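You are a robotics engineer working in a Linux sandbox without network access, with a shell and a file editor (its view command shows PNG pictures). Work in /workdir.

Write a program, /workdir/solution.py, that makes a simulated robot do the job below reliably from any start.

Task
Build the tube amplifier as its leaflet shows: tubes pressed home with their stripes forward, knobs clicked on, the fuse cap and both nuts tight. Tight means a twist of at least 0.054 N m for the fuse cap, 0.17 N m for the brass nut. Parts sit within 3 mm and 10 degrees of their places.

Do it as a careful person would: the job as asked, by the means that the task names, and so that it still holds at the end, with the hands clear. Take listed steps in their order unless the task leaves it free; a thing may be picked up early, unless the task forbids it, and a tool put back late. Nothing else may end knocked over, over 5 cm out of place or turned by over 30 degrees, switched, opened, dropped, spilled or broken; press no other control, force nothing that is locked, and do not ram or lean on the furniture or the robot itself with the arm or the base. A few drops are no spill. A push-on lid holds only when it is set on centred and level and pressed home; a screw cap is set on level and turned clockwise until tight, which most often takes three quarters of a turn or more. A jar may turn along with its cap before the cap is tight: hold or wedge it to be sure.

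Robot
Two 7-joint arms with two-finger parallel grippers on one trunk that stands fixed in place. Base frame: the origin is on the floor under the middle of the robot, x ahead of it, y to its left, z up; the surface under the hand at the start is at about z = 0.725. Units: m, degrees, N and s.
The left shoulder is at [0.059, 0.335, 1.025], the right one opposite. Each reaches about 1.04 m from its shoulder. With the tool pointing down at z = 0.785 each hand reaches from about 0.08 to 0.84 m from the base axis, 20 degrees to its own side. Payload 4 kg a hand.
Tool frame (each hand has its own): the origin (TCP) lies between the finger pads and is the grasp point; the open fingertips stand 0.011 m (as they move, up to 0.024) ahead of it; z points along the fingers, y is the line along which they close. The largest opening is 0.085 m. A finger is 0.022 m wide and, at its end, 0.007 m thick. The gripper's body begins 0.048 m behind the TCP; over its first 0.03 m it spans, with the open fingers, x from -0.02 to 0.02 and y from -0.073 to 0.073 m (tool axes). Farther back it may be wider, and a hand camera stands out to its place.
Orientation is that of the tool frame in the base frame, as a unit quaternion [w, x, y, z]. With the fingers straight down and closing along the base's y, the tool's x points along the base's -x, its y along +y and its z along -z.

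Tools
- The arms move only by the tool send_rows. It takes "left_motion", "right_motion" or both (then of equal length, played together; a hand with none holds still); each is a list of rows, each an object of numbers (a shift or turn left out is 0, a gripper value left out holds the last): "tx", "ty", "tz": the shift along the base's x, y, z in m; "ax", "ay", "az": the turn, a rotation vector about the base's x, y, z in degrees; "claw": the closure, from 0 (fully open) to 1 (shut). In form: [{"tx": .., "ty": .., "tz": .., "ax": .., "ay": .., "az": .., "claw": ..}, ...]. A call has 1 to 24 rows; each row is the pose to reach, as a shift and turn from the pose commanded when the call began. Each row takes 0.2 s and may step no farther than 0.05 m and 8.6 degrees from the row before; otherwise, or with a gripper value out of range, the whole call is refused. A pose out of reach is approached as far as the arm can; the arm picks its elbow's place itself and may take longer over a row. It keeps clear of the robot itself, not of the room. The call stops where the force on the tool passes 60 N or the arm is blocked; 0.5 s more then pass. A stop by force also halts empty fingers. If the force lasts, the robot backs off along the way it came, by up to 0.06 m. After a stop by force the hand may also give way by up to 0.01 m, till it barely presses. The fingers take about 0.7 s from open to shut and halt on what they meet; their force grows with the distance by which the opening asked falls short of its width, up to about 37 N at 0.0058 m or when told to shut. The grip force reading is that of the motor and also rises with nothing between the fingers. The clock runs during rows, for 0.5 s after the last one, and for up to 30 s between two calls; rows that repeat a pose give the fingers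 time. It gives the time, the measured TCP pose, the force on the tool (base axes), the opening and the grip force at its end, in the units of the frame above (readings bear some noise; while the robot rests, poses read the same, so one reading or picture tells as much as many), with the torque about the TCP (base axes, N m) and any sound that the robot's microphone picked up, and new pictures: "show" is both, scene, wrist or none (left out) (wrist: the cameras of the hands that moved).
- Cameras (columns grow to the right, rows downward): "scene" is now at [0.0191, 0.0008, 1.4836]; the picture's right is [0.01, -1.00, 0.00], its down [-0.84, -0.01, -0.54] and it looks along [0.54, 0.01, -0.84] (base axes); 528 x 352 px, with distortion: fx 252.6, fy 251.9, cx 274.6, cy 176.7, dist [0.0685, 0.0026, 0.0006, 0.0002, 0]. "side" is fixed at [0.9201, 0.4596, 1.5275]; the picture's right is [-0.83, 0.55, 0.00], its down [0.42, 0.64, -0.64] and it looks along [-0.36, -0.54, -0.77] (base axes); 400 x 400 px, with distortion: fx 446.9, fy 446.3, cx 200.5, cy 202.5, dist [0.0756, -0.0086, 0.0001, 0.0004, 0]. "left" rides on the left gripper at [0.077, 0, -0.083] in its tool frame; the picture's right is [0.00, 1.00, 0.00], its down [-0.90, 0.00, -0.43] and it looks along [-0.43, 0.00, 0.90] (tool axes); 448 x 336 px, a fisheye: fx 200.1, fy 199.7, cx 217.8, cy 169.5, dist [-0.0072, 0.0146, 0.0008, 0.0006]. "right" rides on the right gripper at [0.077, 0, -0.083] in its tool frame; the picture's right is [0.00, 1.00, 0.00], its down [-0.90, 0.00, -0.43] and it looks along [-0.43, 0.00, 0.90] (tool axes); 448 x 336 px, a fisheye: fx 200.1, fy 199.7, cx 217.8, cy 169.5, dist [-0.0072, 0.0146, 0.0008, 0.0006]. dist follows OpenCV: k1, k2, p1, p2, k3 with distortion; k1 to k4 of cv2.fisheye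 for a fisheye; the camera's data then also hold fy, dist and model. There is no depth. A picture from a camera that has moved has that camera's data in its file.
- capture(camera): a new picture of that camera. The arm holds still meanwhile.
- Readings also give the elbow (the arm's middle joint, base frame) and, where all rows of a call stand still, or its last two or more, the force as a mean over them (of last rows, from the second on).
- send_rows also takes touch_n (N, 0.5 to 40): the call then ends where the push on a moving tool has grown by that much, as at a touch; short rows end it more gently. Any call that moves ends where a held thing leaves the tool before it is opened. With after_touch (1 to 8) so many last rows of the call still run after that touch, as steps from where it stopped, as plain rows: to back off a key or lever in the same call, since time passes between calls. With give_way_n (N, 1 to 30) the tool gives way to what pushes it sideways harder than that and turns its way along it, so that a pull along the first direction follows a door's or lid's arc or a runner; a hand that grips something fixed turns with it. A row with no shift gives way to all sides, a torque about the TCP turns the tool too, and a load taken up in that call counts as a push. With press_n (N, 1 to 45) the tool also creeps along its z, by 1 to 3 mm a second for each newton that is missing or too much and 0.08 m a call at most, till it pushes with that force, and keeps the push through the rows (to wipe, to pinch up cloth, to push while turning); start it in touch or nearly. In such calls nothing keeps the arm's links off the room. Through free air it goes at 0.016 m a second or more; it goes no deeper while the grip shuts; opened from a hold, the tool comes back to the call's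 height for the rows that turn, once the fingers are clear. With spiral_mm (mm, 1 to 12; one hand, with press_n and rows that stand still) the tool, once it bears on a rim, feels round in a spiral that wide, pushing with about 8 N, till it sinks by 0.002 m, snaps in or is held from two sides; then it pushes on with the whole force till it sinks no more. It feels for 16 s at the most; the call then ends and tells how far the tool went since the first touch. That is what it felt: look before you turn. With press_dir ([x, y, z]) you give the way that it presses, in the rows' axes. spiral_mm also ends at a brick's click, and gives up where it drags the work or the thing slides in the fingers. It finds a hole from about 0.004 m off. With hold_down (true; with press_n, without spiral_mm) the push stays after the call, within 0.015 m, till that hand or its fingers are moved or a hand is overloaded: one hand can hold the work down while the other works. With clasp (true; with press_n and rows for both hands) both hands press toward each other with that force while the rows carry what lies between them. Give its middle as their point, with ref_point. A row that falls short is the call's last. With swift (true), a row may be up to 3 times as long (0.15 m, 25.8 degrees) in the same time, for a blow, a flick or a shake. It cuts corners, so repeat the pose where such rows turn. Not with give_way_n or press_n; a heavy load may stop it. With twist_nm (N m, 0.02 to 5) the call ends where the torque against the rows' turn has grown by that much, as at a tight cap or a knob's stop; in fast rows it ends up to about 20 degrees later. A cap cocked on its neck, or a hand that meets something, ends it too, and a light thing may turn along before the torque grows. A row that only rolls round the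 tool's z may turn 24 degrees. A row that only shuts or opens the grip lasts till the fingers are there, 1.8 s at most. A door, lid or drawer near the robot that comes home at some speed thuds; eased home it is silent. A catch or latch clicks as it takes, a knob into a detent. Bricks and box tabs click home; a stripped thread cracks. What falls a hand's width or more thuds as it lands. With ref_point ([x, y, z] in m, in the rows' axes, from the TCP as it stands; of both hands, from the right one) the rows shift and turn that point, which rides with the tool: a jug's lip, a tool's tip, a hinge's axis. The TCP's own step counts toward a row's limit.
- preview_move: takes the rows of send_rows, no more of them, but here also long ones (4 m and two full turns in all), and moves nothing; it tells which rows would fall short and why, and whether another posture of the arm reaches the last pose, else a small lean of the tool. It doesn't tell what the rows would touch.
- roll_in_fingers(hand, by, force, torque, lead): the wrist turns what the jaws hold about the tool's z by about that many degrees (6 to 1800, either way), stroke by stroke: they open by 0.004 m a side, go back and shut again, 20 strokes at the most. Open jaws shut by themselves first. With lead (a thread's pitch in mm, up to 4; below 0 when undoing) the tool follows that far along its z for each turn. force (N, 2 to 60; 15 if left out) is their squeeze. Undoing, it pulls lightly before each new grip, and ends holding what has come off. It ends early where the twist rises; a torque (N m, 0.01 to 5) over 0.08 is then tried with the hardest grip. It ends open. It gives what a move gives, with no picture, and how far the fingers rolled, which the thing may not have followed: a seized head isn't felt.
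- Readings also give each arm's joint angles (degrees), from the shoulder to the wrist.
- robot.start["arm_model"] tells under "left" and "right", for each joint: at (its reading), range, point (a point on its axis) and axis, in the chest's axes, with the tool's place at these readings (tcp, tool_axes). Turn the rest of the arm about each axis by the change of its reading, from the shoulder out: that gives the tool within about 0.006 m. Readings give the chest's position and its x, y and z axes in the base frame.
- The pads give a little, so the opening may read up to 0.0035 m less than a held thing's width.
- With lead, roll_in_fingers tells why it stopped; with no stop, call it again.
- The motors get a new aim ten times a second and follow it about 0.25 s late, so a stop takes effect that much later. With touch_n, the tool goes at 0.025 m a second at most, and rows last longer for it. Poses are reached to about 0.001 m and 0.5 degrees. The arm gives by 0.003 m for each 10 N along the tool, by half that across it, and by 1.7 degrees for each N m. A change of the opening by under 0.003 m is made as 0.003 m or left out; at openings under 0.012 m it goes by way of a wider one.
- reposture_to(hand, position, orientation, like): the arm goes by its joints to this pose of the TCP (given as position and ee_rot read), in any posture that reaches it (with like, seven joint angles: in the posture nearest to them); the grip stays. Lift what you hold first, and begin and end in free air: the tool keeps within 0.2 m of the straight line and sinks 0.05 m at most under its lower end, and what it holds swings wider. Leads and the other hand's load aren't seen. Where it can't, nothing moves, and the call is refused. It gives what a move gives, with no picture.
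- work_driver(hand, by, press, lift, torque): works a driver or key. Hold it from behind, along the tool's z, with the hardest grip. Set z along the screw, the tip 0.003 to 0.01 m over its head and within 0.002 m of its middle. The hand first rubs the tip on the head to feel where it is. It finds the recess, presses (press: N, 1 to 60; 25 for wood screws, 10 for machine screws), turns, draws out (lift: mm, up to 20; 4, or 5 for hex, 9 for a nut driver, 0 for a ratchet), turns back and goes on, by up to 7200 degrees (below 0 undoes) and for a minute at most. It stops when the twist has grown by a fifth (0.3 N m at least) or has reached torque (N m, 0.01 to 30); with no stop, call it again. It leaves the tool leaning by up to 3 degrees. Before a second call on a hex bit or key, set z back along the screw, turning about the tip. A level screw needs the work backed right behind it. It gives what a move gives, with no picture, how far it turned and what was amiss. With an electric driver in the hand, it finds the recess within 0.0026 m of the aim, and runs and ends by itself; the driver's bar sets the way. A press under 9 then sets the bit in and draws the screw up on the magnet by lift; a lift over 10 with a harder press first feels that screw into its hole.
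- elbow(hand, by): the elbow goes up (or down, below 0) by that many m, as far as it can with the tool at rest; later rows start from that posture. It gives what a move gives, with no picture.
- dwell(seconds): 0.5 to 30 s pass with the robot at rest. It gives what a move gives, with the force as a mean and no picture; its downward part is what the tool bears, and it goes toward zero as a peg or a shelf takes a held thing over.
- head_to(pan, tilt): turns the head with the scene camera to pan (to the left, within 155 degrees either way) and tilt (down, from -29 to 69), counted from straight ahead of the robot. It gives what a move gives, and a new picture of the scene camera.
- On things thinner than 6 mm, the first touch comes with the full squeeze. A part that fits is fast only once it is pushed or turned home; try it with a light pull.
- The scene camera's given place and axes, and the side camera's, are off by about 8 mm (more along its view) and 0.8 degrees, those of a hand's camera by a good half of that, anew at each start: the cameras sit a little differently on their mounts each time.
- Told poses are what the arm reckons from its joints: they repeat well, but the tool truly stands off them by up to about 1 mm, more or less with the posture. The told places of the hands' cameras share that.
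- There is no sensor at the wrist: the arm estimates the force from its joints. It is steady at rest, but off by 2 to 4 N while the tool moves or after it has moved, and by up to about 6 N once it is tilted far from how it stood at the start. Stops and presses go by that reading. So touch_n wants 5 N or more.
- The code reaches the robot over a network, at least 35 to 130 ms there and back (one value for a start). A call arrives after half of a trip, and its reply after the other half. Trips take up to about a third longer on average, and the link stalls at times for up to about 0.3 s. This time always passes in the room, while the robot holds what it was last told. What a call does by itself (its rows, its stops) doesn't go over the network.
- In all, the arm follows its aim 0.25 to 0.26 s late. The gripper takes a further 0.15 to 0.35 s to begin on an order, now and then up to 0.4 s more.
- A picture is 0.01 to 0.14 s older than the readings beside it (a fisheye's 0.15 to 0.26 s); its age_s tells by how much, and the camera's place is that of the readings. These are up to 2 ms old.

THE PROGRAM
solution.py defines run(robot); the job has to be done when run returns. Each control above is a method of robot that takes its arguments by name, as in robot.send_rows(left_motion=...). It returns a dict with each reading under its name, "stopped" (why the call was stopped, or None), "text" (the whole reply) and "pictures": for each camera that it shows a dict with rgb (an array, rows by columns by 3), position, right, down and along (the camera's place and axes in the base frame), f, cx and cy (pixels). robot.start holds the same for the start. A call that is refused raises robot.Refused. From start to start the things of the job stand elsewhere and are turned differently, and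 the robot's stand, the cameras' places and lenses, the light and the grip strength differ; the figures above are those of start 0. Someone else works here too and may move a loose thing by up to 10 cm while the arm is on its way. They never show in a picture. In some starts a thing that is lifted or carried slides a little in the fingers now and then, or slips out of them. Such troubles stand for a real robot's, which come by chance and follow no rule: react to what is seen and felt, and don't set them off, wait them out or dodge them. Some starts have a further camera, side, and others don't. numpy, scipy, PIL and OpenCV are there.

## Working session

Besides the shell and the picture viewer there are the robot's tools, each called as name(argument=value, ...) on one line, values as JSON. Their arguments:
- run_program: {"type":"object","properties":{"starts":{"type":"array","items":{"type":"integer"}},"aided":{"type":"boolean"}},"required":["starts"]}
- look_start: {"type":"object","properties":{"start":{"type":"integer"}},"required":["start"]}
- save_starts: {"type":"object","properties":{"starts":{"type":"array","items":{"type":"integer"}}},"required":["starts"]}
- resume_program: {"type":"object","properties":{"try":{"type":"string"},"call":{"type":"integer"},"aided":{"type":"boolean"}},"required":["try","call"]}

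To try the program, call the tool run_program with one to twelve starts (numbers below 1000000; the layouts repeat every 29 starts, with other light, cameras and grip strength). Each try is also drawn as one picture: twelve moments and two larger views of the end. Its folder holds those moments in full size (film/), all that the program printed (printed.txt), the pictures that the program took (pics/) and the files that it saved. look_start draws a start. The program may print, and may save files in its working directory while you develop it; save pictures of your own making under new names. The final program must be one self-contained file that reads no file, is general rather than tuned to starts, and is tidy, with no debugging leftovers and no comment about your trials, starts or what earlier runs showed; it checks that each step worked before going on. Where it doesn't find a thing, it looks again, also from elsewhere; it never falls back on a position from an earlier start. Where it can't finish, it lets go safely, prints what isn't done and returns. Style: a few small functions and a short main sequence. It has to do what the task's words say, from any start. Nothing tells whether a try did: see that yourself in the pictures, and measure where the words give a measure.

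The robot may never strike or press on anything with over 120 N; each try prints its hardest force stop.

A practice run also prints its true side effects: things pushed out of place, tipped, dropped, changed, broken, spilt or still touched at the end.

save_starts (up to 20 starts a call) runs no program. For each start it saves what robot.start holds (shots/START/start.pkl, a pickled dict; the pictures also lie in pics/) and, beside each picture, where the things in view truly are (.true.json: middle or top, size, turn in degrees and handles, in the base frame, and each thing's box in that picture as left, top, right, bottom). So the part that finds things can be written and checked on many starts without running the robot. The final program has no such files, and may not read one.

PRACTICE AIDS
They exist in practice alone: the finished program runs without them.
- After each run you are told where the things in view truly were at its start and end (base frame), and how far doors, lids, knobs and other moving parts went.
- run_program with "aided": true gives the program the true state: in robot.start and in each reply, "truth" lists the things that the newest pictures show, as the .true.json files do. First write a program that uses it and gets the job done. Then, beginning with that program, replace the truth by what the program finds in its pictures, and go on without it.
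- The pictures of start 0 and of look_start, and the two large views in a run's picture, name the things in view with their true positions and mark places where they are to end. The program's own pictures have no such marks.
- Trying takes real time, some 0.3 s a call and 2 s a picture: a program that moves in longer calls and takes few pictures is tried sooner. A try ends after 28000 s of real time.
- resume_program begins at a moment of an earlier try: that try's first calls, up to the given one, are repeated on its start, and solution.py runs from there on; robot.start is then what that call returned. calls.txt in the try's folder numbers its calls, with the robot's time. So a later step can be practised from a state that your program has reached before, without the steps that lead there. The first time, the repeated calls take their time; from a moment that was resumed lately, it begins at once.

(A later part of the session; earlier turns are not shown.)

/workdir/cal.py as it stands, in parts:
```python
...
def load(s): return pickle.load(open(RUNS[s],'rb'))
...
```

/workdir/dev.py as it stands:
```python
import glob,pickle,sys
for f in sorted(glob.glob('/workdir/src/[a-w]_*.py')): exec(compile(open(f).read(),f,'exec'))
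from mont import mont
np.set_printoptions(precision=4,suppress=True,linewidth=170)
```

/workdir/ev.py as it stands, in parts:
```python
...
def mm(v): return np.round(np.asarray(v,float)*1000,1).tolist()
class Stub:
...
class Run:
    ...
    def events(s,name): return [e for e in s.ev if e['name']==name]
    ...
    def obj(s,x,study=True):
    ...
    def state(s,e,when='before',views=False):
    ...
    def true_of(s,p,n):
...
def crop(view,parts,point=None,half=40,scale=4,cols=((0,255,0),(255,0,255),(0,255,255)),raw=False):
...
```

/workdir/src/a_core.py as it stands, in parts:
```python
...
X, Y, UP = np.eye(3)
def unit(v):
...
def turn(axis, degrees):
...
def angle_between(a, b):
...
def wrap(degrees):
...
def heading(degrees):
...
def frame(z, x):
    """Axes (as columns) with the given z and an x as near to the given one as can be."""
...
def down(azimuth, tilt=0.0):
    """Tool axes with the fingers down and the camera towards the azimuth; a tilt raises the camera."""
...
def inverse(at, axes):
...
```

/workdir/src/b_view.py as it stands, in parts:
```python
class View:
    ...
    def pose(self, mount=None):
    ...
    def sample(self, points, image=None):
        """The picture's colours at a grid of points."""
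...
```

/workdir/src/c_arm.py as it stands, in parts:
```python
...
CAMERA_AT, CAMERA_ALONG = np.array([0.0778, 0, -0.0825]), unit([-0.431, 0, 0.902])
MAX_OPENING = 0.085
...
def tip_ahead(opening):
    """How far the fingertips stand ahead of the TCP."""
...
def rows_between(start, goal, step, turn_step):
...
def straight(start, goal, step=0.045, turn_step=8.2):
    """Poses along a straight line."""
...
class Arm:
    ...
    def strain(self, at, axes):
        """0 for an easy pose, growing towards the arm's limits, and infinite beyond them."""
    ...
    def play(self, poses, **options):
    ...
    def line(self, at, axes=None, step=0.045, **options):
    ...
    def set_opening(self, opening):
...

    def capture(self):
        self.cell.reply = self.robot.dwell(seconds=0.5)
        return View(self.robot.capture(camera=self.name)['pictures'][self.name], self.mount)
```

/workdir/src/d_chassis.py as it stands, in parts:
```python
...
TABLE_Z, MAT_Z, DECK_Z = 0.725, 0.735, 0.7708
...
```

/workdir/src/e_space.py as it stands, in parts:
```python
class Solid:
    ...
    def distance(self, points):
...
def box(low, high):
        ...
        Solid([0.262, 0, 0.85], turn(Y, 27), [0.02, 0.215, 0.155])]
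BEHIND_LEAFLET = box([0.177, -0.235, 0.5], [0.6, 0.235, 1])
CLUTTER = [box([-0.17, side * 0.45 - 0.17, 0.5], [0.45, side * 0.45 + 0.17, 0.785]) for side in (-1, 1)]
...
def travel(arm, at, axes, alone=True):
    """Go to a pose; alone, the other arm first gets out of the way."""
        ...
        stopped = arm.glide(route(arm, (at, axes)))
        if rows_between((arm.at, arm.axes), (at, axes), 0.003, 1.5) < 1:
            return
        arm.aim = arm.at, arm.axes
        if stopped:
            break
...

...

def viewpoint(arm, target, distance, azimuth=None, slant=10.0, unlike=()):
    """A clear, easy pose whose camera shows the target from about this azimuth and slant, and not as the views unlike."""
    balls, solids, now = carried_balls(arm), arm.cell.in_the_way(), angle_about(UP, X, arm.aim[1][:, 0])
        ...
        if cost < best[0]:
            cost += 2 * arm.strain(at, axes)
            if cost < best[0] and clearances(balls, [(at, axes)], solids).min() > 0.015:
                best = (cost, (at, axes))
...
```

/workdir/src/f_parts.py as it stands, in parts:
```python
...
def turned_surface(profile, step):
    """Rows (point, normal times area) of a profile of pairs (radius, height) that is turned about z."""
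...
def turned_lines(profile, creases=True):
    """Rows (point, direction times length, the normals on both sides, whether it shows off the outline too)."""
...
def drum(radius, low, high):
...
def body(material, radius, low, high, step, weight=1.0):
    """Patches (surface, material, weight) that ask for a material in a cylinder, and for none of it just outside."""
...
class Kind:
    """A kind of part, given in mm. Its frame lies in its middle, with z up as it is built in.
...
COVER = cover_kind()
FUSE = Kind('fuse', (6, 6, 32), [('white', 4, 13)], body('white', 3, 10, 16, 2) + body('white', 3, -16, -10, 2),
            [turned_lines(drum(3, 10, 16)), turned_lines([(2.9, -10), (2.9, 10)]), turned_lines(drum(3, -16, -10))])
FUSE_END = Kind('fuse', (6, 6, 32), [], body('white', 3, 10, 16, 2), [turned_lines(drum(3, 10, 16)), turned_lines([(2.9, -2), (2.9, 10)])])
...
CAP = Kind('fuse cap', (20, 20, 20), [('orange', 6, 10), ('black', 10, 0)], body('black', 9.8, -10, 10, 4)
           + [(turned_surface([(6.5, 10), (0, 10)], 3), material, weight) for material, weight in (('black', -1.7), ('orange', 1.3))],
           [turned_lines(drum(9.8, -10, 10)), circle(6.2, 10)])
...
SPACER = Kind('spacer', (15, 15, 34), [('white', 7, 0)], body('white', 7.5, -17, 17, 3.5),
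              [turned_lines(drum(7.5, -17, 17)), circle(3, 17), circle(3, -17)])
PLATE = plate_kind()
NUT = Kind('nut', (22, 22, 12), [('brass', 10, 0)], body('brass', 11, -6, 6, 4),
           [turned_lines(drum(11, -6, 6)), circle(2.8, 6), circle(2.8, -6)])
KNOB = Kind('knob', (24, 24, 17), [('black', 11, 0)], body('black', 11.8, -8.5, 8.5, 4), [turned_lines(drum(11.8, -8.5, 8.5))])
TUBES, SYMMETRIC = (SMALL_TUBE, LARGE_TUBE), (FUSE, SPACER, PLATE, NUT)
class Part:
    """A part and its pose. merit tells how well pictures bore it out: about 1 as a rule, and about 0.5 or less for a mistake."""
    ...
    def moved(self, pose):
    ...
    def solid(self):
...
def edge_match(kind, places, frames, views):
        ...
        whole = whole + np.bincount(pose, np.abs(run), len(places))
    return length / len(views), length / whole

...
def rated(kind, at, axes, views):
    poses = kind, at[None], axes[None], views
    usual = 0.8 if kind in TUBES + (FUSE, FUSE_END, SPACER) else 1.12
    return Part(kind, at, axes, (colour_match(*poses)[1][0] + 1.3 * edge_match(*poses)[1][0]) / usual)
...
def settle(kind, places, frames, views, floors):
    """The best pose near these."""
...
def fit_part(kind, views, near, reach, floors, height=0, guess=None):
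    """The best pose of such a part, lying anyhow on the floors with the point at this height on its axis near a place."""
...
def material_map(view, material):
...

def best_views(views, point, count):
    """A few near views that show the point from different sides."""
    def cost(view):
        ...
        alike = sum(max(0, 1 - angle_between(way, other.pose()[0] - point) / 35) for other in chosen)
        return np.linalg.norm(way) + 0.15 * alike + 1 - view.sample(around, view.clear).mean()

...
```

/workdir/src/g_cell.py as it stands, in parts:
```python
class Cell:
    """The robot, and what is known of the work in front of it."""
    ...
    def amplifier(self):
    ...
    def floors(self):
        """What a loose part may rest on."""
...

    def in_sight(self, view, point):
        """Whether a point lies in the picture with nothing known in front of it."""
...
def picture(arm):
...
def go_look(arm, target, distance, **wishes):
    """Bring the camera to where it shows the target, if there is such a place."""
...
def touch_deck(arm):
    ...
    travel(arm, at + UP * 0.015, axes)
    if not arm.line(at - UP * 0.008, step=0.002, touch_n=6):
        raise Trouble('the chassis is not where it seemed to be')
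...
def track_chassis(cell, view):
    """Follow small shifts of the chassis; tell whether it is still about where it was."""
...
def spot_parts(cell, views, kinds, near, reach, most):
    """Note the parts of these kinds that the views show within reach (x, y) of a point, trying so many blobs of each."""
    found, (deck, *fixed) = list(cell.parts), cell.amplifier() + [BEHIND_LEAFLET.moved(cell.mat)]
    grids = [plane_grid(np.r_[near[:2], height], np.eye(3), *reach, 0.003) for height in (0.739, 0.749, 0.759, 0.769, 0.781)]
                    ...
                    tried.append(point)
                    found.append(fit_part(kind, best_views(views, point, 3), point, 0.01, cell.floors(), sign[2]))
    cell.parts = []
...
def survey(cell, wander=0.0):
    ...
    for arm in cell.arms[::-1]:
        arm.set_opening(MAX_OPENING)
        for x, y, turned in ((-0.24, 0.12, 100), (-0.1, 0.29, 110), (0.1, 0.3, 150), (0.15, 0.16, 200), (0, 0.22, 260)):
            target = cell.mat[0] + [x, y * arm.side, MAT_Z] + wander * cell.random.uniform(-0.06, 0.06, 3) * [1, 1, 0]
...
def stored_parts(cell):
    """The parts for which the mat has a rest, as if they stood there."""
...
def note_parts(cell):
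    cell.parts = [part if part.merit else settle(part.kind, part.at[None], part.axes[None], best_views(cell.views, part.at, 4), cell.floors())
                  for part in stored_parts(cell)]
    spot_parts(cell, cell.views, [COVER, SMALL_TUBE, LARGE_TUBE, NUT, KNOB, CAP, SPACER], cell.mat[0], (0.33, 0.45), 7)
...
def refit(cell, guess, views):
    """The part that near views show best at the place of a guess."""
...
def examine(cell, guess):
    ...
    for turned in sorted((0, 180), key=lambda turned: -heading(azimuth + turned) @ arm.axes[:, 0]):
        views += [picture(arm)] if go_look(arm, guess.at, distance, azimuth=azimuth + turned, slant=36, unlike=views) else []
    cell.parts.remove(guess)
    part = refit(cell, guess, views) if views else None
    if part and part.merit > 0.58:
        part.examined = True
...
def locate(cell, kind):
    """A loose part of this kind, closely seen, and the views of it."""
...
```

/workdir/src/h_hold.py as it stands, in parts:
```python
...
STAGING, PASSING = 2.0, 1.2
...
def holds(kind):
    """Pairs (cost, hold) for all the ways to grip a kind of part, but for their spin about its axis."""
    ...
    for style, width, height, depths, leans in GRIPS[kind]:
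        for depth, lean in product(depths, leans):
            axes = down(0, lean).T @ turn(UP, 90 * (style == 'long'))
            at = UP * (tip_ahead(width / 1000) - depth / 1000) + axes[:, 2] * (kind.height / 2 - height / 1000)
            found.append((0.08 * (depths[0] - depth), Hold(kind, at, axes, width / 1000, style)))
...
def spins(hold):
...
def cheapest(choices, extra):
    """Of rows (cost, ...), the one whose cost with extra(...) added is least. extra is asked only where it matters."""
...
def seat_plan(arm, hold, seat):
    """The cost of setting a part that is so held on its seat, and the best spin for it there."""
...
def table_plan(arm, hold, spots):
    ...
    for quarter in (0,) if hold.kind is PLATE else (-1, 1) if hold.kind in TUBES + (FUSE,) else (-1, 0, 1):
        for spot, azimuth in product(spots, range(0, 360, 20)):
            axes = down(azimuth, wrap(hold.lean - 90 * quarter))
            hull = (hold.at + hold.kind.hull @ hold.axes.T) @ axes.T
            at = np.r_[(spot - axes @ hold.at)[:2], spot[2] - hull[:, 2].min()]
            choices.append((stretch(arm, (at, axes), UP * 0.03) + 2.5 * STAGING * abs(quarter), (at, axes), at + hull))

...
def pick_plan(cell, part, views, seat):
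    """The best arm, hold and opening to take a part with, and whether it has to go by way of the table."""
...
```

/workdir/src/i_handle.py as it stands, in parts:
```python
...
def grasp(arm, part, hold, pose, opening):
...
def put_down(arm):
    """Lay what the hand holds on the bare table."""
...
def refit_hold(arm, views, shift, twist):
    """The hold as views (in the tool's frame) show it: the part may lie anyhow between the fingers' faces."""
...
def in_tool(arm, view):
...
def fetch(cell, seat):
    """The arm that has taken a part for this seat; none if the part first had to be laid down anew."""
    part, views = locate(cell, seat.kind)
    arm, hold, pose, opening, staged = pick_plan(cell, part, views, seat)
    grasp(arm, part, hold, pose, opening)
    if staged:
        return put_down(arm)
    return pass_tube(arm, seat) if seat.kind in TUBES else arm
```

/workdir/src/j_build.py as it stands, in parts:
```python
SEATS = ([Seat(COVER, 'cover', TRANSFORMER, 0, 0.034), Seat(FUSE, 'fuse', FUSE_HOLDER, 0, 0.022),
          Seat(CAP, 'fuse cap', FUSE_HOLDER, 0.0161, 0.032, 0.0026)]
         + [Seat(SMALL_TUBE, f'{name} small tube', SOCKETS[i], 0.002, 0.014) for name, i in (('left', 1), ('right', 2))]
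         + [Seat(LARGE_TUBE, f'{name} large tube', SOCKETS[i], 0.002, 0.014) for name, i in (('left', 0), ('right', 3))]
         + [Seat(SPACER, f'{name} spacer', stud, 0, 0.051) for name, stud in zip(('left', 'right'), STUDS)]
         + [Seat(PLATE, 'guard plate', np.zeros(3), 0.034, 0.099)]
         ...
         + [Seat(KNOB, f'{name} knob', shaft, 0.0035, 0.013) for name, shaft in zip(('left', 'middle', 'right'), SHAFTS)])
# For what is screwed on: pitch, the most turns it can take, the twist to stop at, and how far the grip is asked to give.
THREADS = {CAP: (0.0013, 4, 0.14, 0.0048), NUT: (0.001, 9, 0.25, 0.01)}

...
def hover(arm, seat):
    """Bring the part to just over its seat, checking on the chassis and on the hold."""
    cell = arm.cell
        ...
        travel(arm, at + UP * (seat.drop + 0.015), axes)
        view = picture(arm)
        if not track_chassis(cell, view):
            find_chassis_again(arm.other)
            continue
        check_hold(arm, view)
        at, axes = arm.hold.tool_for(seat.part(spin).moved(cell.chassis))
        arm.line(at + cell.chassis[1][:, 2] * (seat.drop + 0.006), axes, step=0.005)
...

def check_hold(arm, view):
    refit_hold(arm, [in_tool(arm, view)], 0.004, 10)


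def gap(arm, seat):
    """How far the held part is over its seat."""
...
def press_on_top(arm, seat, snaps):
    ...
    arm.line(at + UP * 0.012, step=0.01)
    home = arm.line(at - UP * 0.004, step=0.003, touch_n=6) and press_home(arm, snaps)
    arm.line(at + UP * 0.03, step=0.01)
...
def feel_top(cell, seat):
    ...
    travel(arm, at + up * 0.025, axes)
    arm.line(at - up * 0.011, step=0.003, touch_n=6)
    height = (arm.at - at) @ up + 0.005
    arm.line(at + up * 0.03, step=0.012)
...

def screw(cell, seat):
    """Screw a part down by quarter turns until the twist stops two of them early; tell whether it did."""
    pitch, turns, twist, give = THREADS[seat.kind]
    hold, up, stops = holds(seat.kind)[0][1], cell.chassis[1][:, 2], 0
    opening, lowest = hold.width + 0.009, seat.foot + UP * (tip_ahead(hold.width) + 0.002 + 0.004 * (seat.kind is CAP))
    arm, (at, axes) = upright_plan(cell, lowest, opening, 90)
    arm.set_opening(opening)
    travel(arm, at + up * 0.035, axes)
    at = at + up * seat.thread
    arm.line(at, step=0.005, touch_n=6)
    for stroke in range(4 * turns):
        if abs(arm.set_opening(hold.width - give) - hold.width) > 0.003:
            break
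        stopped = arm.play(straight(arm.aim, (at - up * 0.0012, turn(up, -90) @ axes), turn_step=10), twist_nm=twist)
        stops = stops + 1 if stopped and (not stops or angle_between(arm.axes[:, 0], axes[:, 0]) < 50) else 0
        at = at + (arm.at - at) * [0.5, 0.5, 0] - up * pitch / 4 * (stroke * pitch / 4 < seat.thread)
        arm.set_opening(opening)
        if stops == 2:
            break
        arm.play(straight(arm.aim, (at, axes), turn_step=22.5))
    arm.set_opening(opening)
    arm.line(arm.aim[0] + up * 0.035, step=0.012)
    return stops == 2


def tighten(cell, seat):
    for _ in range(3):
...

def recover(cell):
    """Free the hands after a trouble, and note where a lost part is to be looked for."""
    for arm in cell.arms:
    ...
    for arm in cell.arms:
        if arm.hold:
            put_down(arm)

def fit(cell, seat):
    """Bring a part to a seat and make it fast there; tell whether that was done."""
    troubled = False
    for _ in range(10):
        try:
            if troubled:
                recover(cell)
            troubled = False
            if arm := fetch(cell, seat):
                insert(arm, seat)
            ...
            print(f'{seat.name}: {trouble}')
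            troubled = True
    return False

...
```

```bash
cd /workdir && cat e_fit.py && python lg.py 23 0 120 260 | cut -c1-170 | head -60
```

```text
from ev import *
import sys
from multiprocessing import Pool
DATA=[(22,s) for s in (13,16,5,8,20,7,21,23,28)]+[(21,19),(19,0)]
kinds=sys.argv[1].split(',')
if len(sys.argv)>2: DATA=[tuple(map(int,a.split('/'))) for a in sys.argv[2:]]
def job(d):
    r=Run(*d); s=''
    for e in r.events('refit'):
        if e['args'][1][1] not in kinds: continue
        c=r.state(e); g=r.obj(e['args'][1]); V=r.obj(e['args'][2]); p=refit(c,g,V); t=r.true_of(p,e['n0'])
        if t is None: s+=' none;'; continue
        s+=' n%d e%s t%.0f/%.0f m%.2f;'%(e['n0'],np.round((p.at-t['centre'])*1000,1).tolist(),p.tilt,t['tilt'],p.merit)
    return '%s:%s'%(d[1],s)
if __name__=='__main__':
    with Pool(2) as P:
        for s in P.imap(job,DATA): print(s,flush=True)
[127 272s] < refit <fuse [761.0,-242.9,751.0] tilt 0 m 0.94> cpu 0.5 err [-1.0,0.1,-0.0] tilt 0/0 yaw 0/-90.0 
[127 272s] < pick_plan (right <hold fuse top lean 10 at [-2.1,0.0,32.8]> ([0.757,-0.243,0.784] z[0.17,0.0,-0.98]) 0.026 False) cpu 1.9 
[127 272s] > grasp right <fuse [761.0,-242.9,751.0] tilt 0 m 0.94> <hold fuse top lean 10 at [-2.1,0.0,32.8]> ([0.757,-0.243,0.784] z[0.17,0.0,-0.98]) 0.026 
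[132 284s] . r {touch_n: 6} [757.7,-242.6,783.6] F [0.6,-0.8,1.9] w 0.0257 
[134 287s] > insert right fuse 
[134 287s] > hover right fuse 
[135 290s] . r {} (foot,[137.2,98.0,97.3]) F [0.1,-1.5,0.9] w 0.0 row 12 (right hand): the held thing left the tool; the commanded pose is now the measured thud 
[135 290s] ! hover Trouble(the fuse slipped out of the fingers) 
[135 290s] ! insert Trouble(the fuse slipped out of the fingers) 
[135 290s] PRINT fuse: the fuse slipped out of the fingers 
[135 290s] > recover 
[135 290s] < recover 
[146 307s] < refit <fuse [700.1,-156.6,745.1] tilt 55 m 0.56> cpu 0.9 err [0.1,-3.6,7.1] tilt 55/90 yaw 136/-115.0 
[146 307s] > spot_parts (v139 v142 v146) (fuse) [0.704,-0.14,0.773] (0.130 0.130) 4 
[146 307s] < spot_parts cpu 3.4 
[157 334s] < refit <fuse [833.0,-190.0,731.1] tilt 86 m 0.89> cpu 0.8 err [133.0,-37.0,-6.9] tilt 86/90 yaw -29/-115.0 
[157 334s] ! pick_plan Trouble(no way to grip the fuse) 
[157 334s] PRINT fuse: no way to grip the fuse 
[157 334s] > recover 
[158 337s] < recover 
[170 360s] < refit <fuse [833.2,-191.3,730.8] tilt 85 m 0.78> cpu 0.8 err [133.2,-38.3,-7.2] tilt 85/90 yaw -178/-115.0 
[170 360s] ! pick_plan Trouble(no way to grip the fuse) 
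[170 360s] PRINT fuse: no way to grip the fuse 
[170 360s] > recover 
[171 364s] < recover 
[182 381s] < refit <fuse [709.2,-158.1,740.0] tilt 89 m 0.63> cpu 0.8 err [9.2,-5.1,2.0] tilt 89/90 yaw 65/-115.0 
[182 381s] < pick_plan (right <hold fuse side lean -90 at [13.0,0.0,23.0]> ([0.698,-0.152,0.763] z[-0.03,-0.03,-1.0]) 0.026 True) cpu 2.5 
[182 381s] > grasp right <fuse [709.2,-158.1,740.0] tilt 89 m 0.63> <hold fuse side lean -90 at [13.0,0.0,23.0]> ([0.698,-0.152,0.763] z[-0.03,-0.03,-1.0]) 0.026 
[188 398s] . r {touch_n: 6} [698.2,-151.8,763.7] F [0.4,-0.7,1.5] w 0.0261 
[191 402s] ! grasp Trouble(the grip on the fuse failed) 
[191 402s] PRINT fuse: the grip on the fuse failed 
[191 402s] > recover 
[192 404s] < recover 
[203 421s] < refit <fuse [706.8,-156.8,740.0] tilt 88 m 0.63> cpu 0.9 err [6.8,-3.8,2.0] tilt 88/90 yaw 65/-115.0 
[203 421s] < pick_plan (right <hold fuse side lean -90 at [13.0,0.0,23.0]> ([0.718,-0.161,0.763] z[0.02,-0.03,-1.0]) 0.026 True) cpu 2.7 
[203 421s] > grasp right <fuse [706.8,-156.8,740.0] tilt 88 m 0.63> <hold fuse side lean -90 at [13.0,0.0,23.0]> ([0.718,-0.161,0.763] z[0.02,-0.03,-1.0]) 0.026 
[208 431s] . r {touch_n: 6} [718.2,-161.4,763.2] F [-0.7,-1.1,1.8] w 0.0257 
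[211 435s] ! grasp Trouble(the grip on the fuse failed) 
[211 435s] PRINT fuse: the grip on the fuse failed 
[211 435s] > recover 
[212 437s] < recover 
[212 437s] > survey 1.000 
[260 516s] < survey (v217 v224 v230 v238 v241 v246 v249 v254) cpu 4.3 
[260 516s] > spot_parts (v217 v224 v230 v238 v241 v246 v249 v254) (fuse) [0.66,0.001,0.0] (0.400 0.520) 14 
[260 516s] < spot_parts cpu 9.3 
```

```bash
cd /workdir && cat > t5.py <<'EOF'
from ev import *
r=Run(23,0); ims=[]
for e in r.events('refit'):
    if e['args'][1][1]!='fuse' or e['n0'] not in (146,182,203): continue
    c=r.state(e); V=r.obj(e['args'][2]); p=r.obj(e['result']); t=r.true_of(p,e['n0'])
    tp=Part(FUSE,np.array(t['centre']),frame(heading(t['yaw']+90),UP))
    for v in V:
        ims.append(crop(v,[p],tp.at,half=32,scale=4,raw=True))
    for v in V:
        m=material_map(v,'white'); w=copy(v); w.rgb=np.dstack([m*127+128]*3); ims.append(crop(w,[p],tp.at,half=32,scale=4))
Image.fromarray(np.vstack([np.hstack(ims[i:i+6]) for i in range(0,len(ims),6)])).save('v/a.png')
EOF
python t5.py
```

```text
(no output)
```

View /workdir/v/a.png

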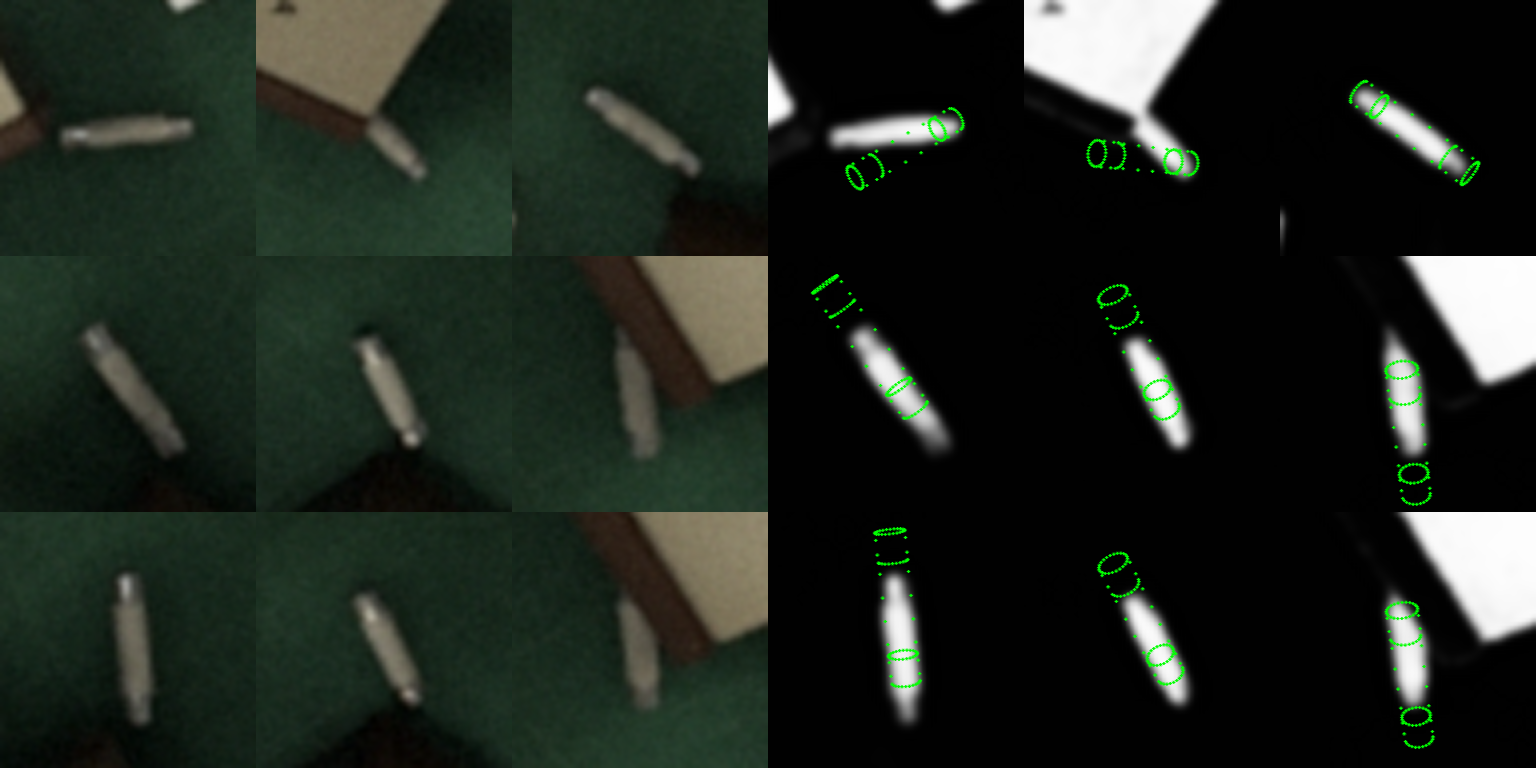

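```bash
cd /workdir && python - <<'EOF'
import re
def sub(f,a,b,n=1):
    s=open(f).read(); assert s.count(a)>=1,(f,a); open(f,'w').write(s.replace(a,b) if n==0 else s.replace(a,b,n))
sub('src/c_arm.py','''    def capture(self):
        self.cell.reply = self.robot.dwell(seconds=0.5)
        return''','''    def touch(self, at, step=0.003):
        """Go on to a place till the tool is stopped twice at the same point; tell whether it was."""
        for _ in range(5):
            before = self.at
            if not self.line(at, step=step, touch_n=6):
                return False
            if np.linalg.norm(self.at - before) < 0.0008:
                break
        return True

    def rest(self):
        """Let the arm settle, and take its pose for the aim where they differ."""
        self.cell.reply = self.robot.dwell(seconds=0.5)
        if rows_between((self.at, self.axes), self.aim, 0.0014, 0.8) > 1:
            self.aim = self.at, self.axes

    def capture(self):
        self.rest()
        return''')
sub('src/e_space.py','''        if rows_between((arm.at, arm.axes), (at, axes), 0.003, 1.5) < 1:
            return
        arm.aim = arm.at, arm.axes
        if stopped:''','''        if rows_between((arm.at, arm.axes), (at, axes), 0.002, 1) > 1:
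            arm.rest()
        if rows_between((arm.at, arm.axes), (at, axes), 0.003, 1.5) < 1:
            return
        if stopped:''')
sub('src/e_space.py','''def viewpoint(arm, target, distance, azimuth=None, slant=10.0, unlike=()):
    """A clear, easy pose whose camera shows the target from about this azimuth and slant, and not as the views unlike."""''',
'''def screened(point, eye, screens):
    """How far the screens come into the sight of a point from the eye: 0 not at all, 1 and more where they hide it."""
    way = point + np.arange(0.012, 0.13, 0.008)[:, None] * unit(eye - point)
    return max([np.clip(1 - solid.distance(way).min() / 0.012, 0, 2) for solid in screens], default=0)


def viewpoint(arm, target, distance, azimuth=None, slant=10.0, unlike=(), screens=()):
    """A clear, easy pose whose camera shows the target past the screens, from about this azimuth and slant,
    and not as the views unlike."""''')
sub('src/e_space.py','''            cost += 2 * arm.strain(at, axes)
''','''            cost += 2 * arm.strain(at, axes) + 9 * screened(target, at + axes @ CAMERA_AT, screens)
''')
sub('src/e_space.py','''BEHIND_LEAFLET = box([0.177, -0.235, 0.5], [0.6, 0.235, 1])''',
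'''OFF_LIMITS = [box([0.177, -0.235, 0.5], [0.6, 0.235, 1]), box([-1, -1, 0.5], [-0.405, 1, 1]), box([-1, -1, 0.5], [1, -0.56, 1])]''')
sub('src/f_parts.py','''FUSE = Kind('fuse', (6, 6, 32), [('white', 4, 13)], body('white', 3, 10, 16, 2) + body('white', 3, -16, -10, 2),
            [turned_lines(drum(3, 10, 16)), turned_lines([(2.9, -10), (2.9, 10)]), turned_lines(drum(3, -16, -10))])''',
'''FUSE = Kind('fuse', (6, 6, 32), [('white', 6, 0)], body('white', 3, -16, 16, 2.5), [turned_lines(drum(3, -16, 16))])''')
sub('src/f_parts.py','return length / len(views), length / whole','return length / len(views), length / (whole + 1e-9)')
sub('src/f_parts.py','''def best_views(views, point, count):
    """A few near views that show the point from different sides."""''','''def best_views(views, point, count, screens):
    """A few near views that show the point from different sides, past the screens."""''')
sub('src/f_parts.py','''        return np.linalg.norm(way) + 0.15 * alike + 1 - view.sample(around, view.clear).mean()''',
'''        hidden = 1 - view.sample(around, view.clear).mean() + 0.3 * screened(point, view.pose()[0], screens)
        return np.linalg.norm(way) + 0.15 * alike + hidden''')
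sub('src/g_cell.py','''    def in_sight(self, view, point):''','''    def screens(self, point):
        """What may hide a point from a camera."""
        solids = self.amplifier() + [part.solid() for part in self.parts if part.kind.height > 0.03 and part.merit > 0.75]
        return [solid for solid in solids if 0.002 < solid.distance(point) < 0.1]

    def off_limits(self):
        """Where no loose part can be."""
        return self.amplifier()[1:] + [solid.moved(self.mat) for solid in OFF_LIMITS]

    def in_sight(self, view, point):''')
sub('src/g_cell.py','''    found, (deck, *fixed) = list(cell.parts), cell.amplifier() + [BEHIND_LEAFLET.moved(cell.mat)]''',
'''    found, deck, fixed = list(cell.parts), cell.amplifier()[0], cell.off_limits()''')
sub('src/g_cell.py','''                    found.append(fit_part(kind, best_views(views, point, 3), point, 0.01, cell.floors(), sign[2]))''',
'''                    found.append(fit_part(kind, best_views(views, point, 3, cell.screens(point)), point, 0.01, cell.floors(), sign[2]))''')
sub('src/g_cell.py','''    cell.parts = [part if part.merit else settle(part.kind, part.at[None], part.axes[None], best_views(cell.views, part.at, 4), cell.floors())
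                  for part in stored_parts(cell)]''','''    cell.parts = [part if part.merit else settle(part.kind, part.at[None], part.axes[None], best_views(cell.views, part.at, 4, []), cell.floors())
                  for part in stored_parts(cell)]''')
sub('src/g_cell.py','''    arm.set_opening(MAX_OPENING)
    views = [picture(arm)] if go_look(arm, guess.at, distance, slant=8) else []''','''    screens = cell.screens(guess.at)
    arm.set_opening(MAX_OPENING)
    views = [picture(arm)] if go_look(arm, guess.at, distance, slant=8, screens=screens) else []''')
sub('src/g_cell.py','''        views += [picture(arm)] if go_look(arm, guess.at, distance, azimuth=azimuth + turned, slant=36, unlike=views) else []''',
'''        if go_look(arm, guess.at, distance, azimuth=azimuth + turned, slant=36, unlike=views, screens=screens):
            views.append(picture(arm))''')
sub('src/g_cell.py','''    if part and part.merit > 0.58:''','''    if part and part.merit > 0.58 and all(solid.distance(part.at) > 0 for solid in cell.off_limits()[-len(OFF_LIMITS):]):''')
sub('src/h_hold.py','''        for depth, lean in product(depths, leans):
            axes = down(0, lean).T @ turn(UP, 90 * (style == 'long'))
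            at = UP * (tip_ahead(width / 1000) - depth / 1000) + axes[:, 2] * (kind.height / 2 - height / 1000)''',
'''        for depth, lean, aside in product(depths, leans, (-0.027, 0.027) if kind is PLATE else (0,)):
            axes = down(0, lean).T @ turn(UP, 90 * (style == 'long'))
            at = UP * (tip_ahead(width / 1000) - depth / 1000) + axes @ [aside, 0, kind.height / 2 - height / 1000]''')
sub('src/h_hold.py','''            axes = down(azimuth, wrap(hold.lean - 90 * quarter))
''','''            tilt = wrap(hold.lean - 90 * quarter)
            axes, topple = down(azimuth, np.clip(tilt, -40, 55)), abs(tilt - np.clip(tilt, -40, 55)) / 4
''')
sub('src/h_hold.py','''+ 2.5 * STAGING * abs(quarter), (at, axes), at + hull))''','''+ 2.5 * STAGING * abs(quarter) + topple, (at, axes), at + hull))''')
EOF
python e_fit.py fuse 23/0
```

```text
0: n127 e[-1.0, 0.1, -0.0] t0/0 m0.94; n146 e[3.9, -2.5, 0.6] t88/90 m1.10; n157 e[132.9, -37.8, -6.7] t84/90 m1.07; n170 e[132.7, -37.3, -6.1] t87/90 m0.98; n182 e[-0.8, -0.3, 0.7] t86/90 m1.40; n203 e[0.3, -0.9, 1.8] t86/90 m1.27; n271 e[-458.9, 602.2, 2.1] t24/90 m0.13; n284 e[-550.0, 738.6, 2.5] t9/90 m0.25; n296 e[134.0, -35.0, -6.6] t88/90 m0.99; n348 e[-362.0, 348.5, 2.5] t7/90 m0.09; n359 e[-455.3, 193.0, 6.2] t10/90 m0.29; n370 e[-436.7, 223.7, 3.9] t18/90 m0.08; n385 e[-451.2, -231.9, 1.8] t41/90 m0.23; n397 e[-459.0, -262.7, 1.4] t35/90 m0.25; n449 e[-368.8, 270.6, 3.2] t6/90 m0.12; n464 e[-456.5, 158.1, -8.7] t85/90 m0.12; n477 e[-451.0, -349.8, -9.3] t89/90 m0.45; n490 e[-549.0, -363.1, 2.9] t11/90 m0.34; n502 e[-455.1, -317.2, 1.5] t25/90 m0.34; n555 e[-115.5, 527.1, 3.0] t10/90 m0.27; n569 e[-451.5, -345.0, -9.9] t89/90 m0.21; n580 e[-0.3, 0.3, 1.8] t84/90 m1.47; n651 e[-458.1, -384.8, -12.9] t90/90 m0.47; n663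 e[-470.5, -416.0, -8.0] t84/90 m0.44; n674 e[-1.0, -0.8, 1.2] t88/90 m1.20; n733 e[-450.8, 227.9, 3.3] t8/90 m0.20; n747 e[-338.9, 337.2, 3.1] t4/90 m0.09; n758 e[-458.0, 212.4, -11.1] t89/90 m0.46; n771 e[-455.5, 232.1, 4.1] t3/90 m0.15; n787 e[131.3, -37.9, -8.0] t85/90 m0.93; n850 e[-455.2, -338.4, -8.6] t87/90 m0.41; n862 e[-456.2, -309.2, 3.9] t10/90 m0.29; n916 e[-30.6, 270.9, 31.7] t89/90 m1.06;
```

```bash
cd /workdir && python - <<'EOF'
def sub(f,a,b,n=1):
    s=open(f).read(); assert s.count(a)>=1,(f,a); open(f,'w').write(s.replace(a,b) if n==0 else s.replace(a,b,n))
sub('src/h_hold.py','''        for spot, azimuth in product(spots, range(0, 360, 20)):
            tilt = wrap(hold.lean - 90 * quarter)
            axes, topple = down(azimuth, np.clip(tilt, -40, 55)), abs(tilt - np.clip(tilt, -40, 55)) / 4
''','''        level = wrap(hold.lean - 90 * quarter)
        for spot, azimuth, tilt in product(spots, range(0, 360, 20), {level, np.clip(level, -35, 50)}):
            axes, topple = down(azimuth, tilt), (tilt != level) * (8 + abs(tilt - level) / 10)
''')
EOF
cat > t5.py <<'EOF'
from ev import *
r=Run(23,0); ims=[]
for e in r.events('refit'):
    if e['args'][1][1]!='fuse' or e['n0'] not in (157,916): continue
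    c=r.state(e); V=r.obj(e['args'][2]); p=refit(c,r.obj(e['args'][1]),V); print(mm(p.moved(inverse(*c.mat)).at),mm(p.moved(inverse(*c.chassis)).at))
    for v in V:
        ims.append(crop(v,[p],half=64,scale=2,raw=True))
    for v in V:
        m=material_map(v,'white'); w=copy(v); w.rgb=np.dstack([m*127+128]*3); ims.append(crop(w,[p],half=64,scale=2))
Image.fromarray(np.vstack([np.hstack(ims[i:i+6]) for i in range(0,len(ims),6)])).save('v/a.png')
EOF
python t5.py
```

```text
[172.9, -191.3, 731.3] [186.8, 226.7, -40.5]
[11.4, 122.4, 769.7] [-126.1, 63.6, -1.1]
```

View /workdir/v/a.png

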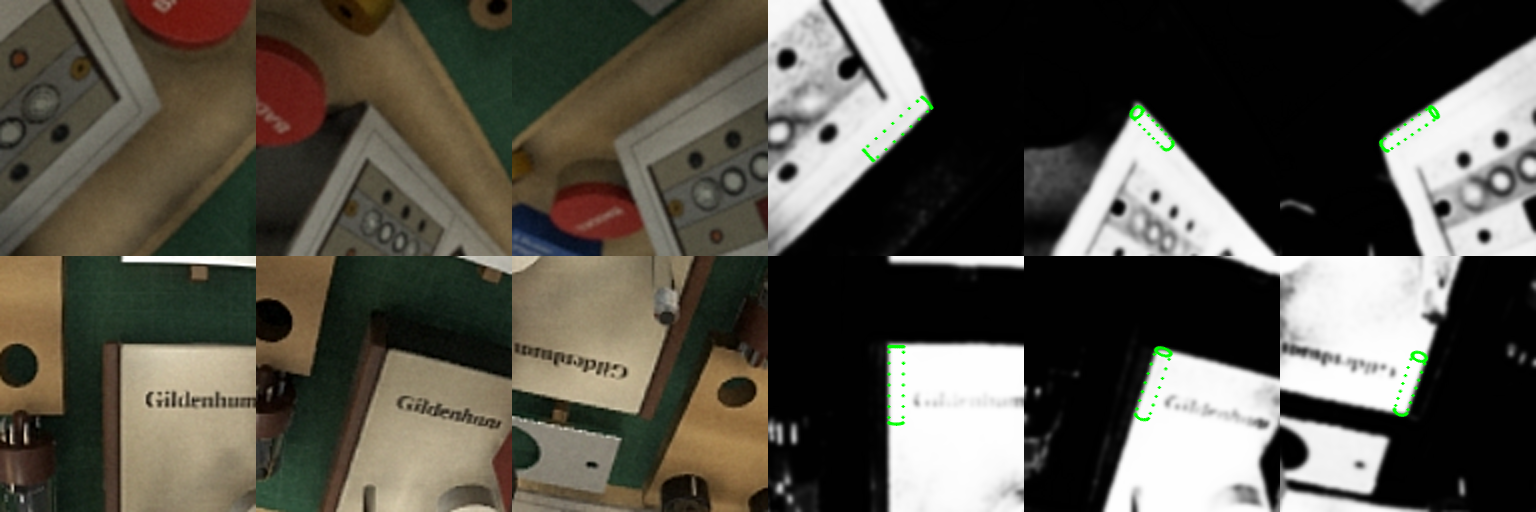

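```bash
cd /workdir && python - <<'EOF'
def sub(f,a,b,n=1):
    s=open(f).read(); assert s.count(a)>=1,(f,a); open(f,'w').write(s.replace(a,b) if n==0 else s.replace(a,b,n))
sub('src/f_parts.py','''body('white', 3, -16, 16, 2.5), [turned_lines(drum(3, -16, 16))])''',
'''body('white', 3, -16, 16, 2.5) + [(turned_surface(drum(11, -22, 22), 6), 'white', -0.25)], [turned_lines(drum(3, -16, 16))])''')
sub('src/f_parts.py','''[('white', 6, 0)], body(''','''[('white', 6, 0)],
            body(''')
sub('src/j_build.py','''        check_hold(arm, view)
''','')
sub('src/j_build.py','''        view = picture(arm)
        if not track_chassis(cell, view):''','''        if not track_chassis(cell, arm.capture()):''')
sub('src/j_build.py','''def check_hold(arm, view):
    refit_hold(arm, [in_tool(arm, view)], 0.004, 10)


''','')
sub('src/j_build.py','checking on the chassis and on the hold.','checking that the chassis is still where it was.')
sub('src/j_build.py','''    arm.line(at - up * 0.011, step=0.003, touch_n=6)
    height''','''    arm.touch(at - up * 0.011)
    height''')
sub('src/j_build.py','''    home = arm.line(at - UP * 0.004, step=0.003, touch_n=6) and press_home(arm, snaps)''','''    home = arm.touch(at - UP * 0.004) and press_home(arm, snaps)''')
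sub('src/g_cell.py','''    if not arm.line(at - UP * 0.008, step=0.002, touch_n=6):''','''    if not arm.touch(at - UP * 0.008, 0.002):''')
sub('src/j_build.py','''# For what is screwed on: pitch, the most turns it can take, the twist to stop at, and how far the grip is asked to give.
THREADS = {CAP: (0.0013, 4, 0.14, 0.0048), NUT: (0.001, 9, 0.25, 0.01)}''','''# For what is screwed on: its turns, the twist to stop at, and how far the grip is asked to give.
THREADS = {CAP: (2, 0.18, 0.0048), NUT: (6, 0.25, 0.01)}''')
s=open('src/j_build.py').read()
a=s.index('def screw('); b=s.index('def tighten(')
s=s[:a]+'''def screw(cell, seat):
    """Screw a part down by quarter turns until the twist stops several in a row, more of them if that comes early."""
    turns, twist, give = THREADS[seat.kind]
    hold, up = holds(seat.kind)[0][1], cell.chassis[1][:, 2]
    opening, lowest = hold.width + 0.009, seat.foot + UP * (tip_ahead(hold.width) + 0.002 + 0.004 * (seat.kind is CAP))
    arm, (at, axes) = upright_plan(cell, lowest, opening, 90)
    arm.set_opening(opening)
    travel(arm, at + up * 0.035, axes)
    arm.line(at + up * seat.thread, step=0.005, touch_n=6)
    done, stops, tight = 0, 0, False
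    while not tight and done < turns + 3 and abs(arm.set_opening(hold.width - give) - hold.width) < 0.003:
        end = at + up * (seat.thread * max(1 - (done + 0.25) / turns, 0) - 0.001), turn(up, -90) @ axes
        stopped = arm.play(straight(arm.aim, end, turn_step=10), twist_nm=twist)
        turned = angle_between(arm.axes[:, 0], axes[:, 0])
        done, stops = done + turned / 360, stops + 1 if stopped and (turned < 50 or not stops) else 0
        tight = stops >= (2 if done > turns - 0.1 else 4)
        at = at + (arm.at - at) * [0.5, 0.5, 0]
        arm.set_opening(opening)
        if not tight:
            arm.play(straight(arm.aim, (at + up * seat.thread * max(1 - done / turns, 0), axes), turn_step=22.5))
    arm.set_opening(opening)
    arm.line(arm.aim[0] + up * 0.035, step=0.012)
    return tight


'''+s[b:]
open('src/j_build.py','w').write(s)
sub('src/j_build.py','''def recover(cell):
    """Free the hands after a trouble, and note where a lost part is to be looked for."""''','''def recover(cell, keep=()):
    """Free the hands of all but the kinds to keep, and note where a lost part is to be looked for."""''')
sub('src/j_build.py','''        if arm.hold:
            put_down(arm)''','''        if arm.hold and arm.hold.kind not in keep:
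            put_down(arm)''')
sub('src/j_build.py','''    troubled = False
    for _ in range(10):
        try:
            if troubled:
                recover(cell)
            troubled = False
''','''    troubles = 0
    for _ in range(12):
        try:
            if troubles:
                recover(cell, TUBES if troubles % 3 else ())
''')
sub('src/j_build.py','''            troubled = True
''','''            troubles += 1
''')
sub('src/i_handle.py','''    part, views = locate(cell, seat.kind)
    arm, hold, pose, opening, staged = pick_plan(cell, part, views, seat)
    grasp(arm, part, hold, pose, opening)
    if staged:
        return put_down(arm)
''','''    arm = next((arm for arm in cell.arms if arm.hold), None)
    if not arm:
        part, views = locate(cell, seat.kind)
        arm, hold, pose, opening, staged = pick_plan(cell, part, views, seat)
        grasp(arm, part, hold, pose, opening)
        if staged:
            return put_down(arm)
''')
EOF
python e_fit.py fuse 23/0 | tr ';' '\n' | awk -F'm' '$NF>0.45'
cat > e_feas.py <<'EOF'
from ev import *
from truth import things
import sys
from multiprocessing import Pool
def job(s):
    r=Stub(); r.start=pickle.load(open('shots/%d/start.pkl'%s,'rb')); c=Cell(r,SEATS)
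    T={t['name']:t for t in things(s)}; ch=T['amplifier chassis']; m=T['green work mat']
    c.mat=(np.r_[m['centre'][:2],0],turn(UP,m['yaw']+90)); R=turn(UP,ch['yaw']); c.chassis=(np.r_[(np.array(ch['centre'])-R@[0,.005,0])[:2],DECK_Z],R)
    out=[]
    for seat in SEATS:
        upright=[h for _,h in holds(seat.kind) if abs(h.lean)<36]
        least=[cheapest([(abs(h.lean)/40,e) for h in upright for e in (spins(h) if seat.kind in TUBES else [h])],lambda h: seat_plan(a,h,seat)[0])[0] for a in c.arms]
        t=seat.name[:1]+seat.kind.name[:2]+' %.1f/%.1f'%tuple(least) if min(least)>1 else ''
        if seat.kind not in TUBES+(KNOB,):
            opening=0.009*(seat.kind in (SPACER,NUT)); place=seat.foot+UP*(seat.kind.height+tip_ahead(opening))+X*0.099*(seat.kind is PLATE)
            try: upright_plan(c,place+UP*.005,opening,0)
            except Trouble: t+=' NOFEEL '+seat.name
        if seat.kind in THREADS:
            hold=holds(seat.kind)[0][1]
            try: upright_plan(c,seat.foot+UP*(tip_ahead(hold.width)+0.002+0.004*(seat.kind is CAP)),hold.width+.009,90)
            except Trouble: t+=' NOSCREW '+seat.name
        out+=[t] if t else []
        c.fitted+=seat.solids()
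    return '%d %s yaw %.0f: %s'%(s,mm(c.chassis[0][:2]),ch['yaw'],'; '.join(out))
if __name__=='__main__':
    free_spots=lambda c:None
    with Pool(2) as P:
        for s in P.imap(job,range(29)): print(s,flush=True)
EOF
cat truth.py | head -20; time python e_feas.py
```

```text
0: n127 e[-1.0, 0.1, -0.0] t0/0 m0.94
 n146 e[-0.6, -0.6, 2.3] t74/90 m1.25
 n157 e[132.9, -37.8, -6.8] t85/90 m0.94
 n170 e[132.8, -37.3, -6.4] t89/90 m0.84
 n182 e[-0.8, -0.3, 0.8] t87/90 m1.55
 n203 e[-0.8, -0.3, 0.9] t88/90 m1.49
 n284 e[-549.0, 735.0, -10.0] t90/90 m0.55
 n296 e[134.6, -37.3, -8.4] t88/90 m0.84
 n348 e[-379.1, 338.1, -10.8] t90/90 m0.50
 n385 e[-450.6, -216.5, -8.3] t88/90 m0.97
 n449 e[-377.1, 244.9, -11.6] t90/90 m0.53
 n464 e[-453.9, 159.6, -7.2] t79/90 m0.73
 n477 e[-430.7, -345.2, -6.8] t83/90 m0.46
 n502 e[-453.3, -300.2, -11.6] t89/90 m0.73
 n555 e[-114.0, 546.6, -10.3] t90/90 m0.53
 n569 e[-449.0, -347.3, -4.9] t86/90 m0.67
 n580 e[-0.2, 0.2, 1.8] t84/90 m1.61
 n651 e[-458.1, -384.9, -13.1] t90/90 m0.71
 n663 e[-456.9, -403.5, -10.8] t90/90 m0.55
 n674 e[-0.8, -0.6, 5.0] t71/90 m1.32
 n733 e[-447.2, 259.4, -8.6] t87/90 m0.49
 n758 e[-458.6, 207.9, -13.6] t88/90 m0.82
 n787 e[131.3, -44.3, -8.1] t86/90 m0.81
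 n850 e[-455.4, -344.8, -8.3] t79/90 m0.60
 n916 e[-30.2, 270.9, 32.6] t79/90 m0.88
import json,glob
def things(s):
    out={}
    for f in sorted(glob.glob(f'shots/{s}/pics/*.true.json')):
        for th in json.load(open(f))['things']:
            k=(th['name'],tuple(th.get('centre',th.get('top',[]))))
            out[k]=th
    return list(out.values())
if __name__=='__main__':
  for s in range(29):
    print(s)
    for th in sorted(things(s),key=lambda t:t['name']):
        if 'size' not in th: print('   ??',th); continue
        print('  %-18s'%th['name'],th['centre'],th['yaw'],th['tilt'],th['foot_top_z'], th['size'] if s==0 else '', {k:v for k,v in th.items() if k not in('name','centre','size','yaw','tilt','foot_top_z','box')} or '')multiprocessing.pool.RemoteTraceback: 
"""
Traceback (most recent call last):
  File "/workdir/e_feas.py", line 7, in job
    T={t['name']:t for t in things(s)}; ch=T['amplifier chassis']; m=T['green work mat']
                                                                     ~^^^^^^^^^^^^^^^^^^
KeyError: 'green work mat'
"""

The above exception was the direct cause of the following exception:

Traceback (most recent call last):
  File "/workdir/e_feas.py", line 28, in <module>
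    for s in P.imap(job,range(29)): print(s,flush=True)
             ~~~~~~^^^^^^^^^^^^^^^
KeyError: 'green work mat'

real	0m0.712s
user	0m0.620s
sys	0m0.104s
```

```bash
cd /workdir && python - <<'EOF'
def sub(f,a,b,n=1):
    s=open(f).read(); assert s.count(a)>=1,(f,a); open(f,'w').write(s.replace(a,b) if n==0 else s.replace(a,b,n))
sub('e_feas.py',"m=T['green work mat']","m=dict(centre=np.array(T['fuse']['centre'])-[.105,-.24,0],yaw=-90)")
sub('src/e_space.py','[-0.405, 1, 1]','[-0.395, 1, 1]')
sub('src/f_parts.py','usual = 0.8 if kind in TUBES + (FUSE, FUSE_END, SPACER) else 1.12','usual = 0.8 if kind in TUBES + (FUSE_END, SPACER) else 1.12')
EOF
time python e_feas.py
```

```text
0 [609.0, -2.0] yaw -90: multiprocessing.pool.RemoteTraceback: 
"""
Traceback (most recent call last):
  File "/workdir/e_feas.py", line 7, in job
    T={t['name']:t for t in things(s)}; ch=T['amplifier chassis']; m=dict(centre=np.array(T['fuse']['centre'])-[.105,-.24,0],yaw=-90)
                                                                                          ~^^^^^^^^
KeyError: 'fuse'
"""

The above exception was the direct cause of the following exception:

Traceback (most recent call last):
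  File "/workdir/e_feas.py", line 28, in <module>
    for s in P.imap(job,range(29)): print(s,flush=True)
             ~~~~~~^^^^^^^^^^^^^^^
KeyError: 'fuse'

real	0m6.448s
user	0m11.990s
sys	0m0.108s
```

```bash
cd /workdir && python - <<'EOF'
def sub(f,a,b,n=1):
    s=open(f).read(); assert s.count(a)>=1,(f,a); open(f,'w').write(s.replace(a,b) if n==0 else s.replace(a,b,n))
sub('e_feas.py',"np.array(T['fuse']['centre'])-[.105,-.24,0]","np.array(T['guard plate']['centre'])-[.095,0,0]")
EOF
time python e_feas.py
```

```text
0 [609.0, -2.0] yaw -90: 
1 [608.0, 52.0] yaw -90: 
2 [487.5, 21.2] yaw 17: 
3 [459.3, -52.0] yaw -172: 
4 [622.0, -95.0] yaw -90: 
5 [558.0, -48.0] yaw -90: 
6 [546.0, 6.4] yaw 23: 
7 [448.2, -26.3] yaw -159: 
8 [497.2, -123.0] yaw 2: 
9 [477.3, -57.3] yaw -160: 
10 [558.0, 52.0] yaw -90: 
11 [524.0, -10.7] yaw 94: 
12 [528.9, -11.1] yaw 35: 
13 [558.0, 2.0] yaw -90: 
14 [510.2, 22.0] yaw 2: 
15 [558.0, -48.0] yaw -90: 
16 [608.0, 2.0] yaw -90: 
17 [453.6, -125.0] yaw -175: 
18 [608.0, -148.0] yaw -90: 
19 [501.6, -102.4] yaw -29: 
20 [502.9, -12.5] yaw -25: 
21 [543.1, 2.1] yaw 13: 
22 [561.0, -35.9] yaw -91: 
23 [484.0, -111.9] yaw 11: 
24 [557.0, -97.9] yaw -91: 
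25 [519.7, -25.5] yaw -27: 
26 [555.0, 74.3] yaw -93: 
27 [608.0, 2.0] yaw -90: 
28 [472.5, -140.2] yaw -163: 
real	1m24.747s
user	2m46.589s
sys	0m0.132s
```

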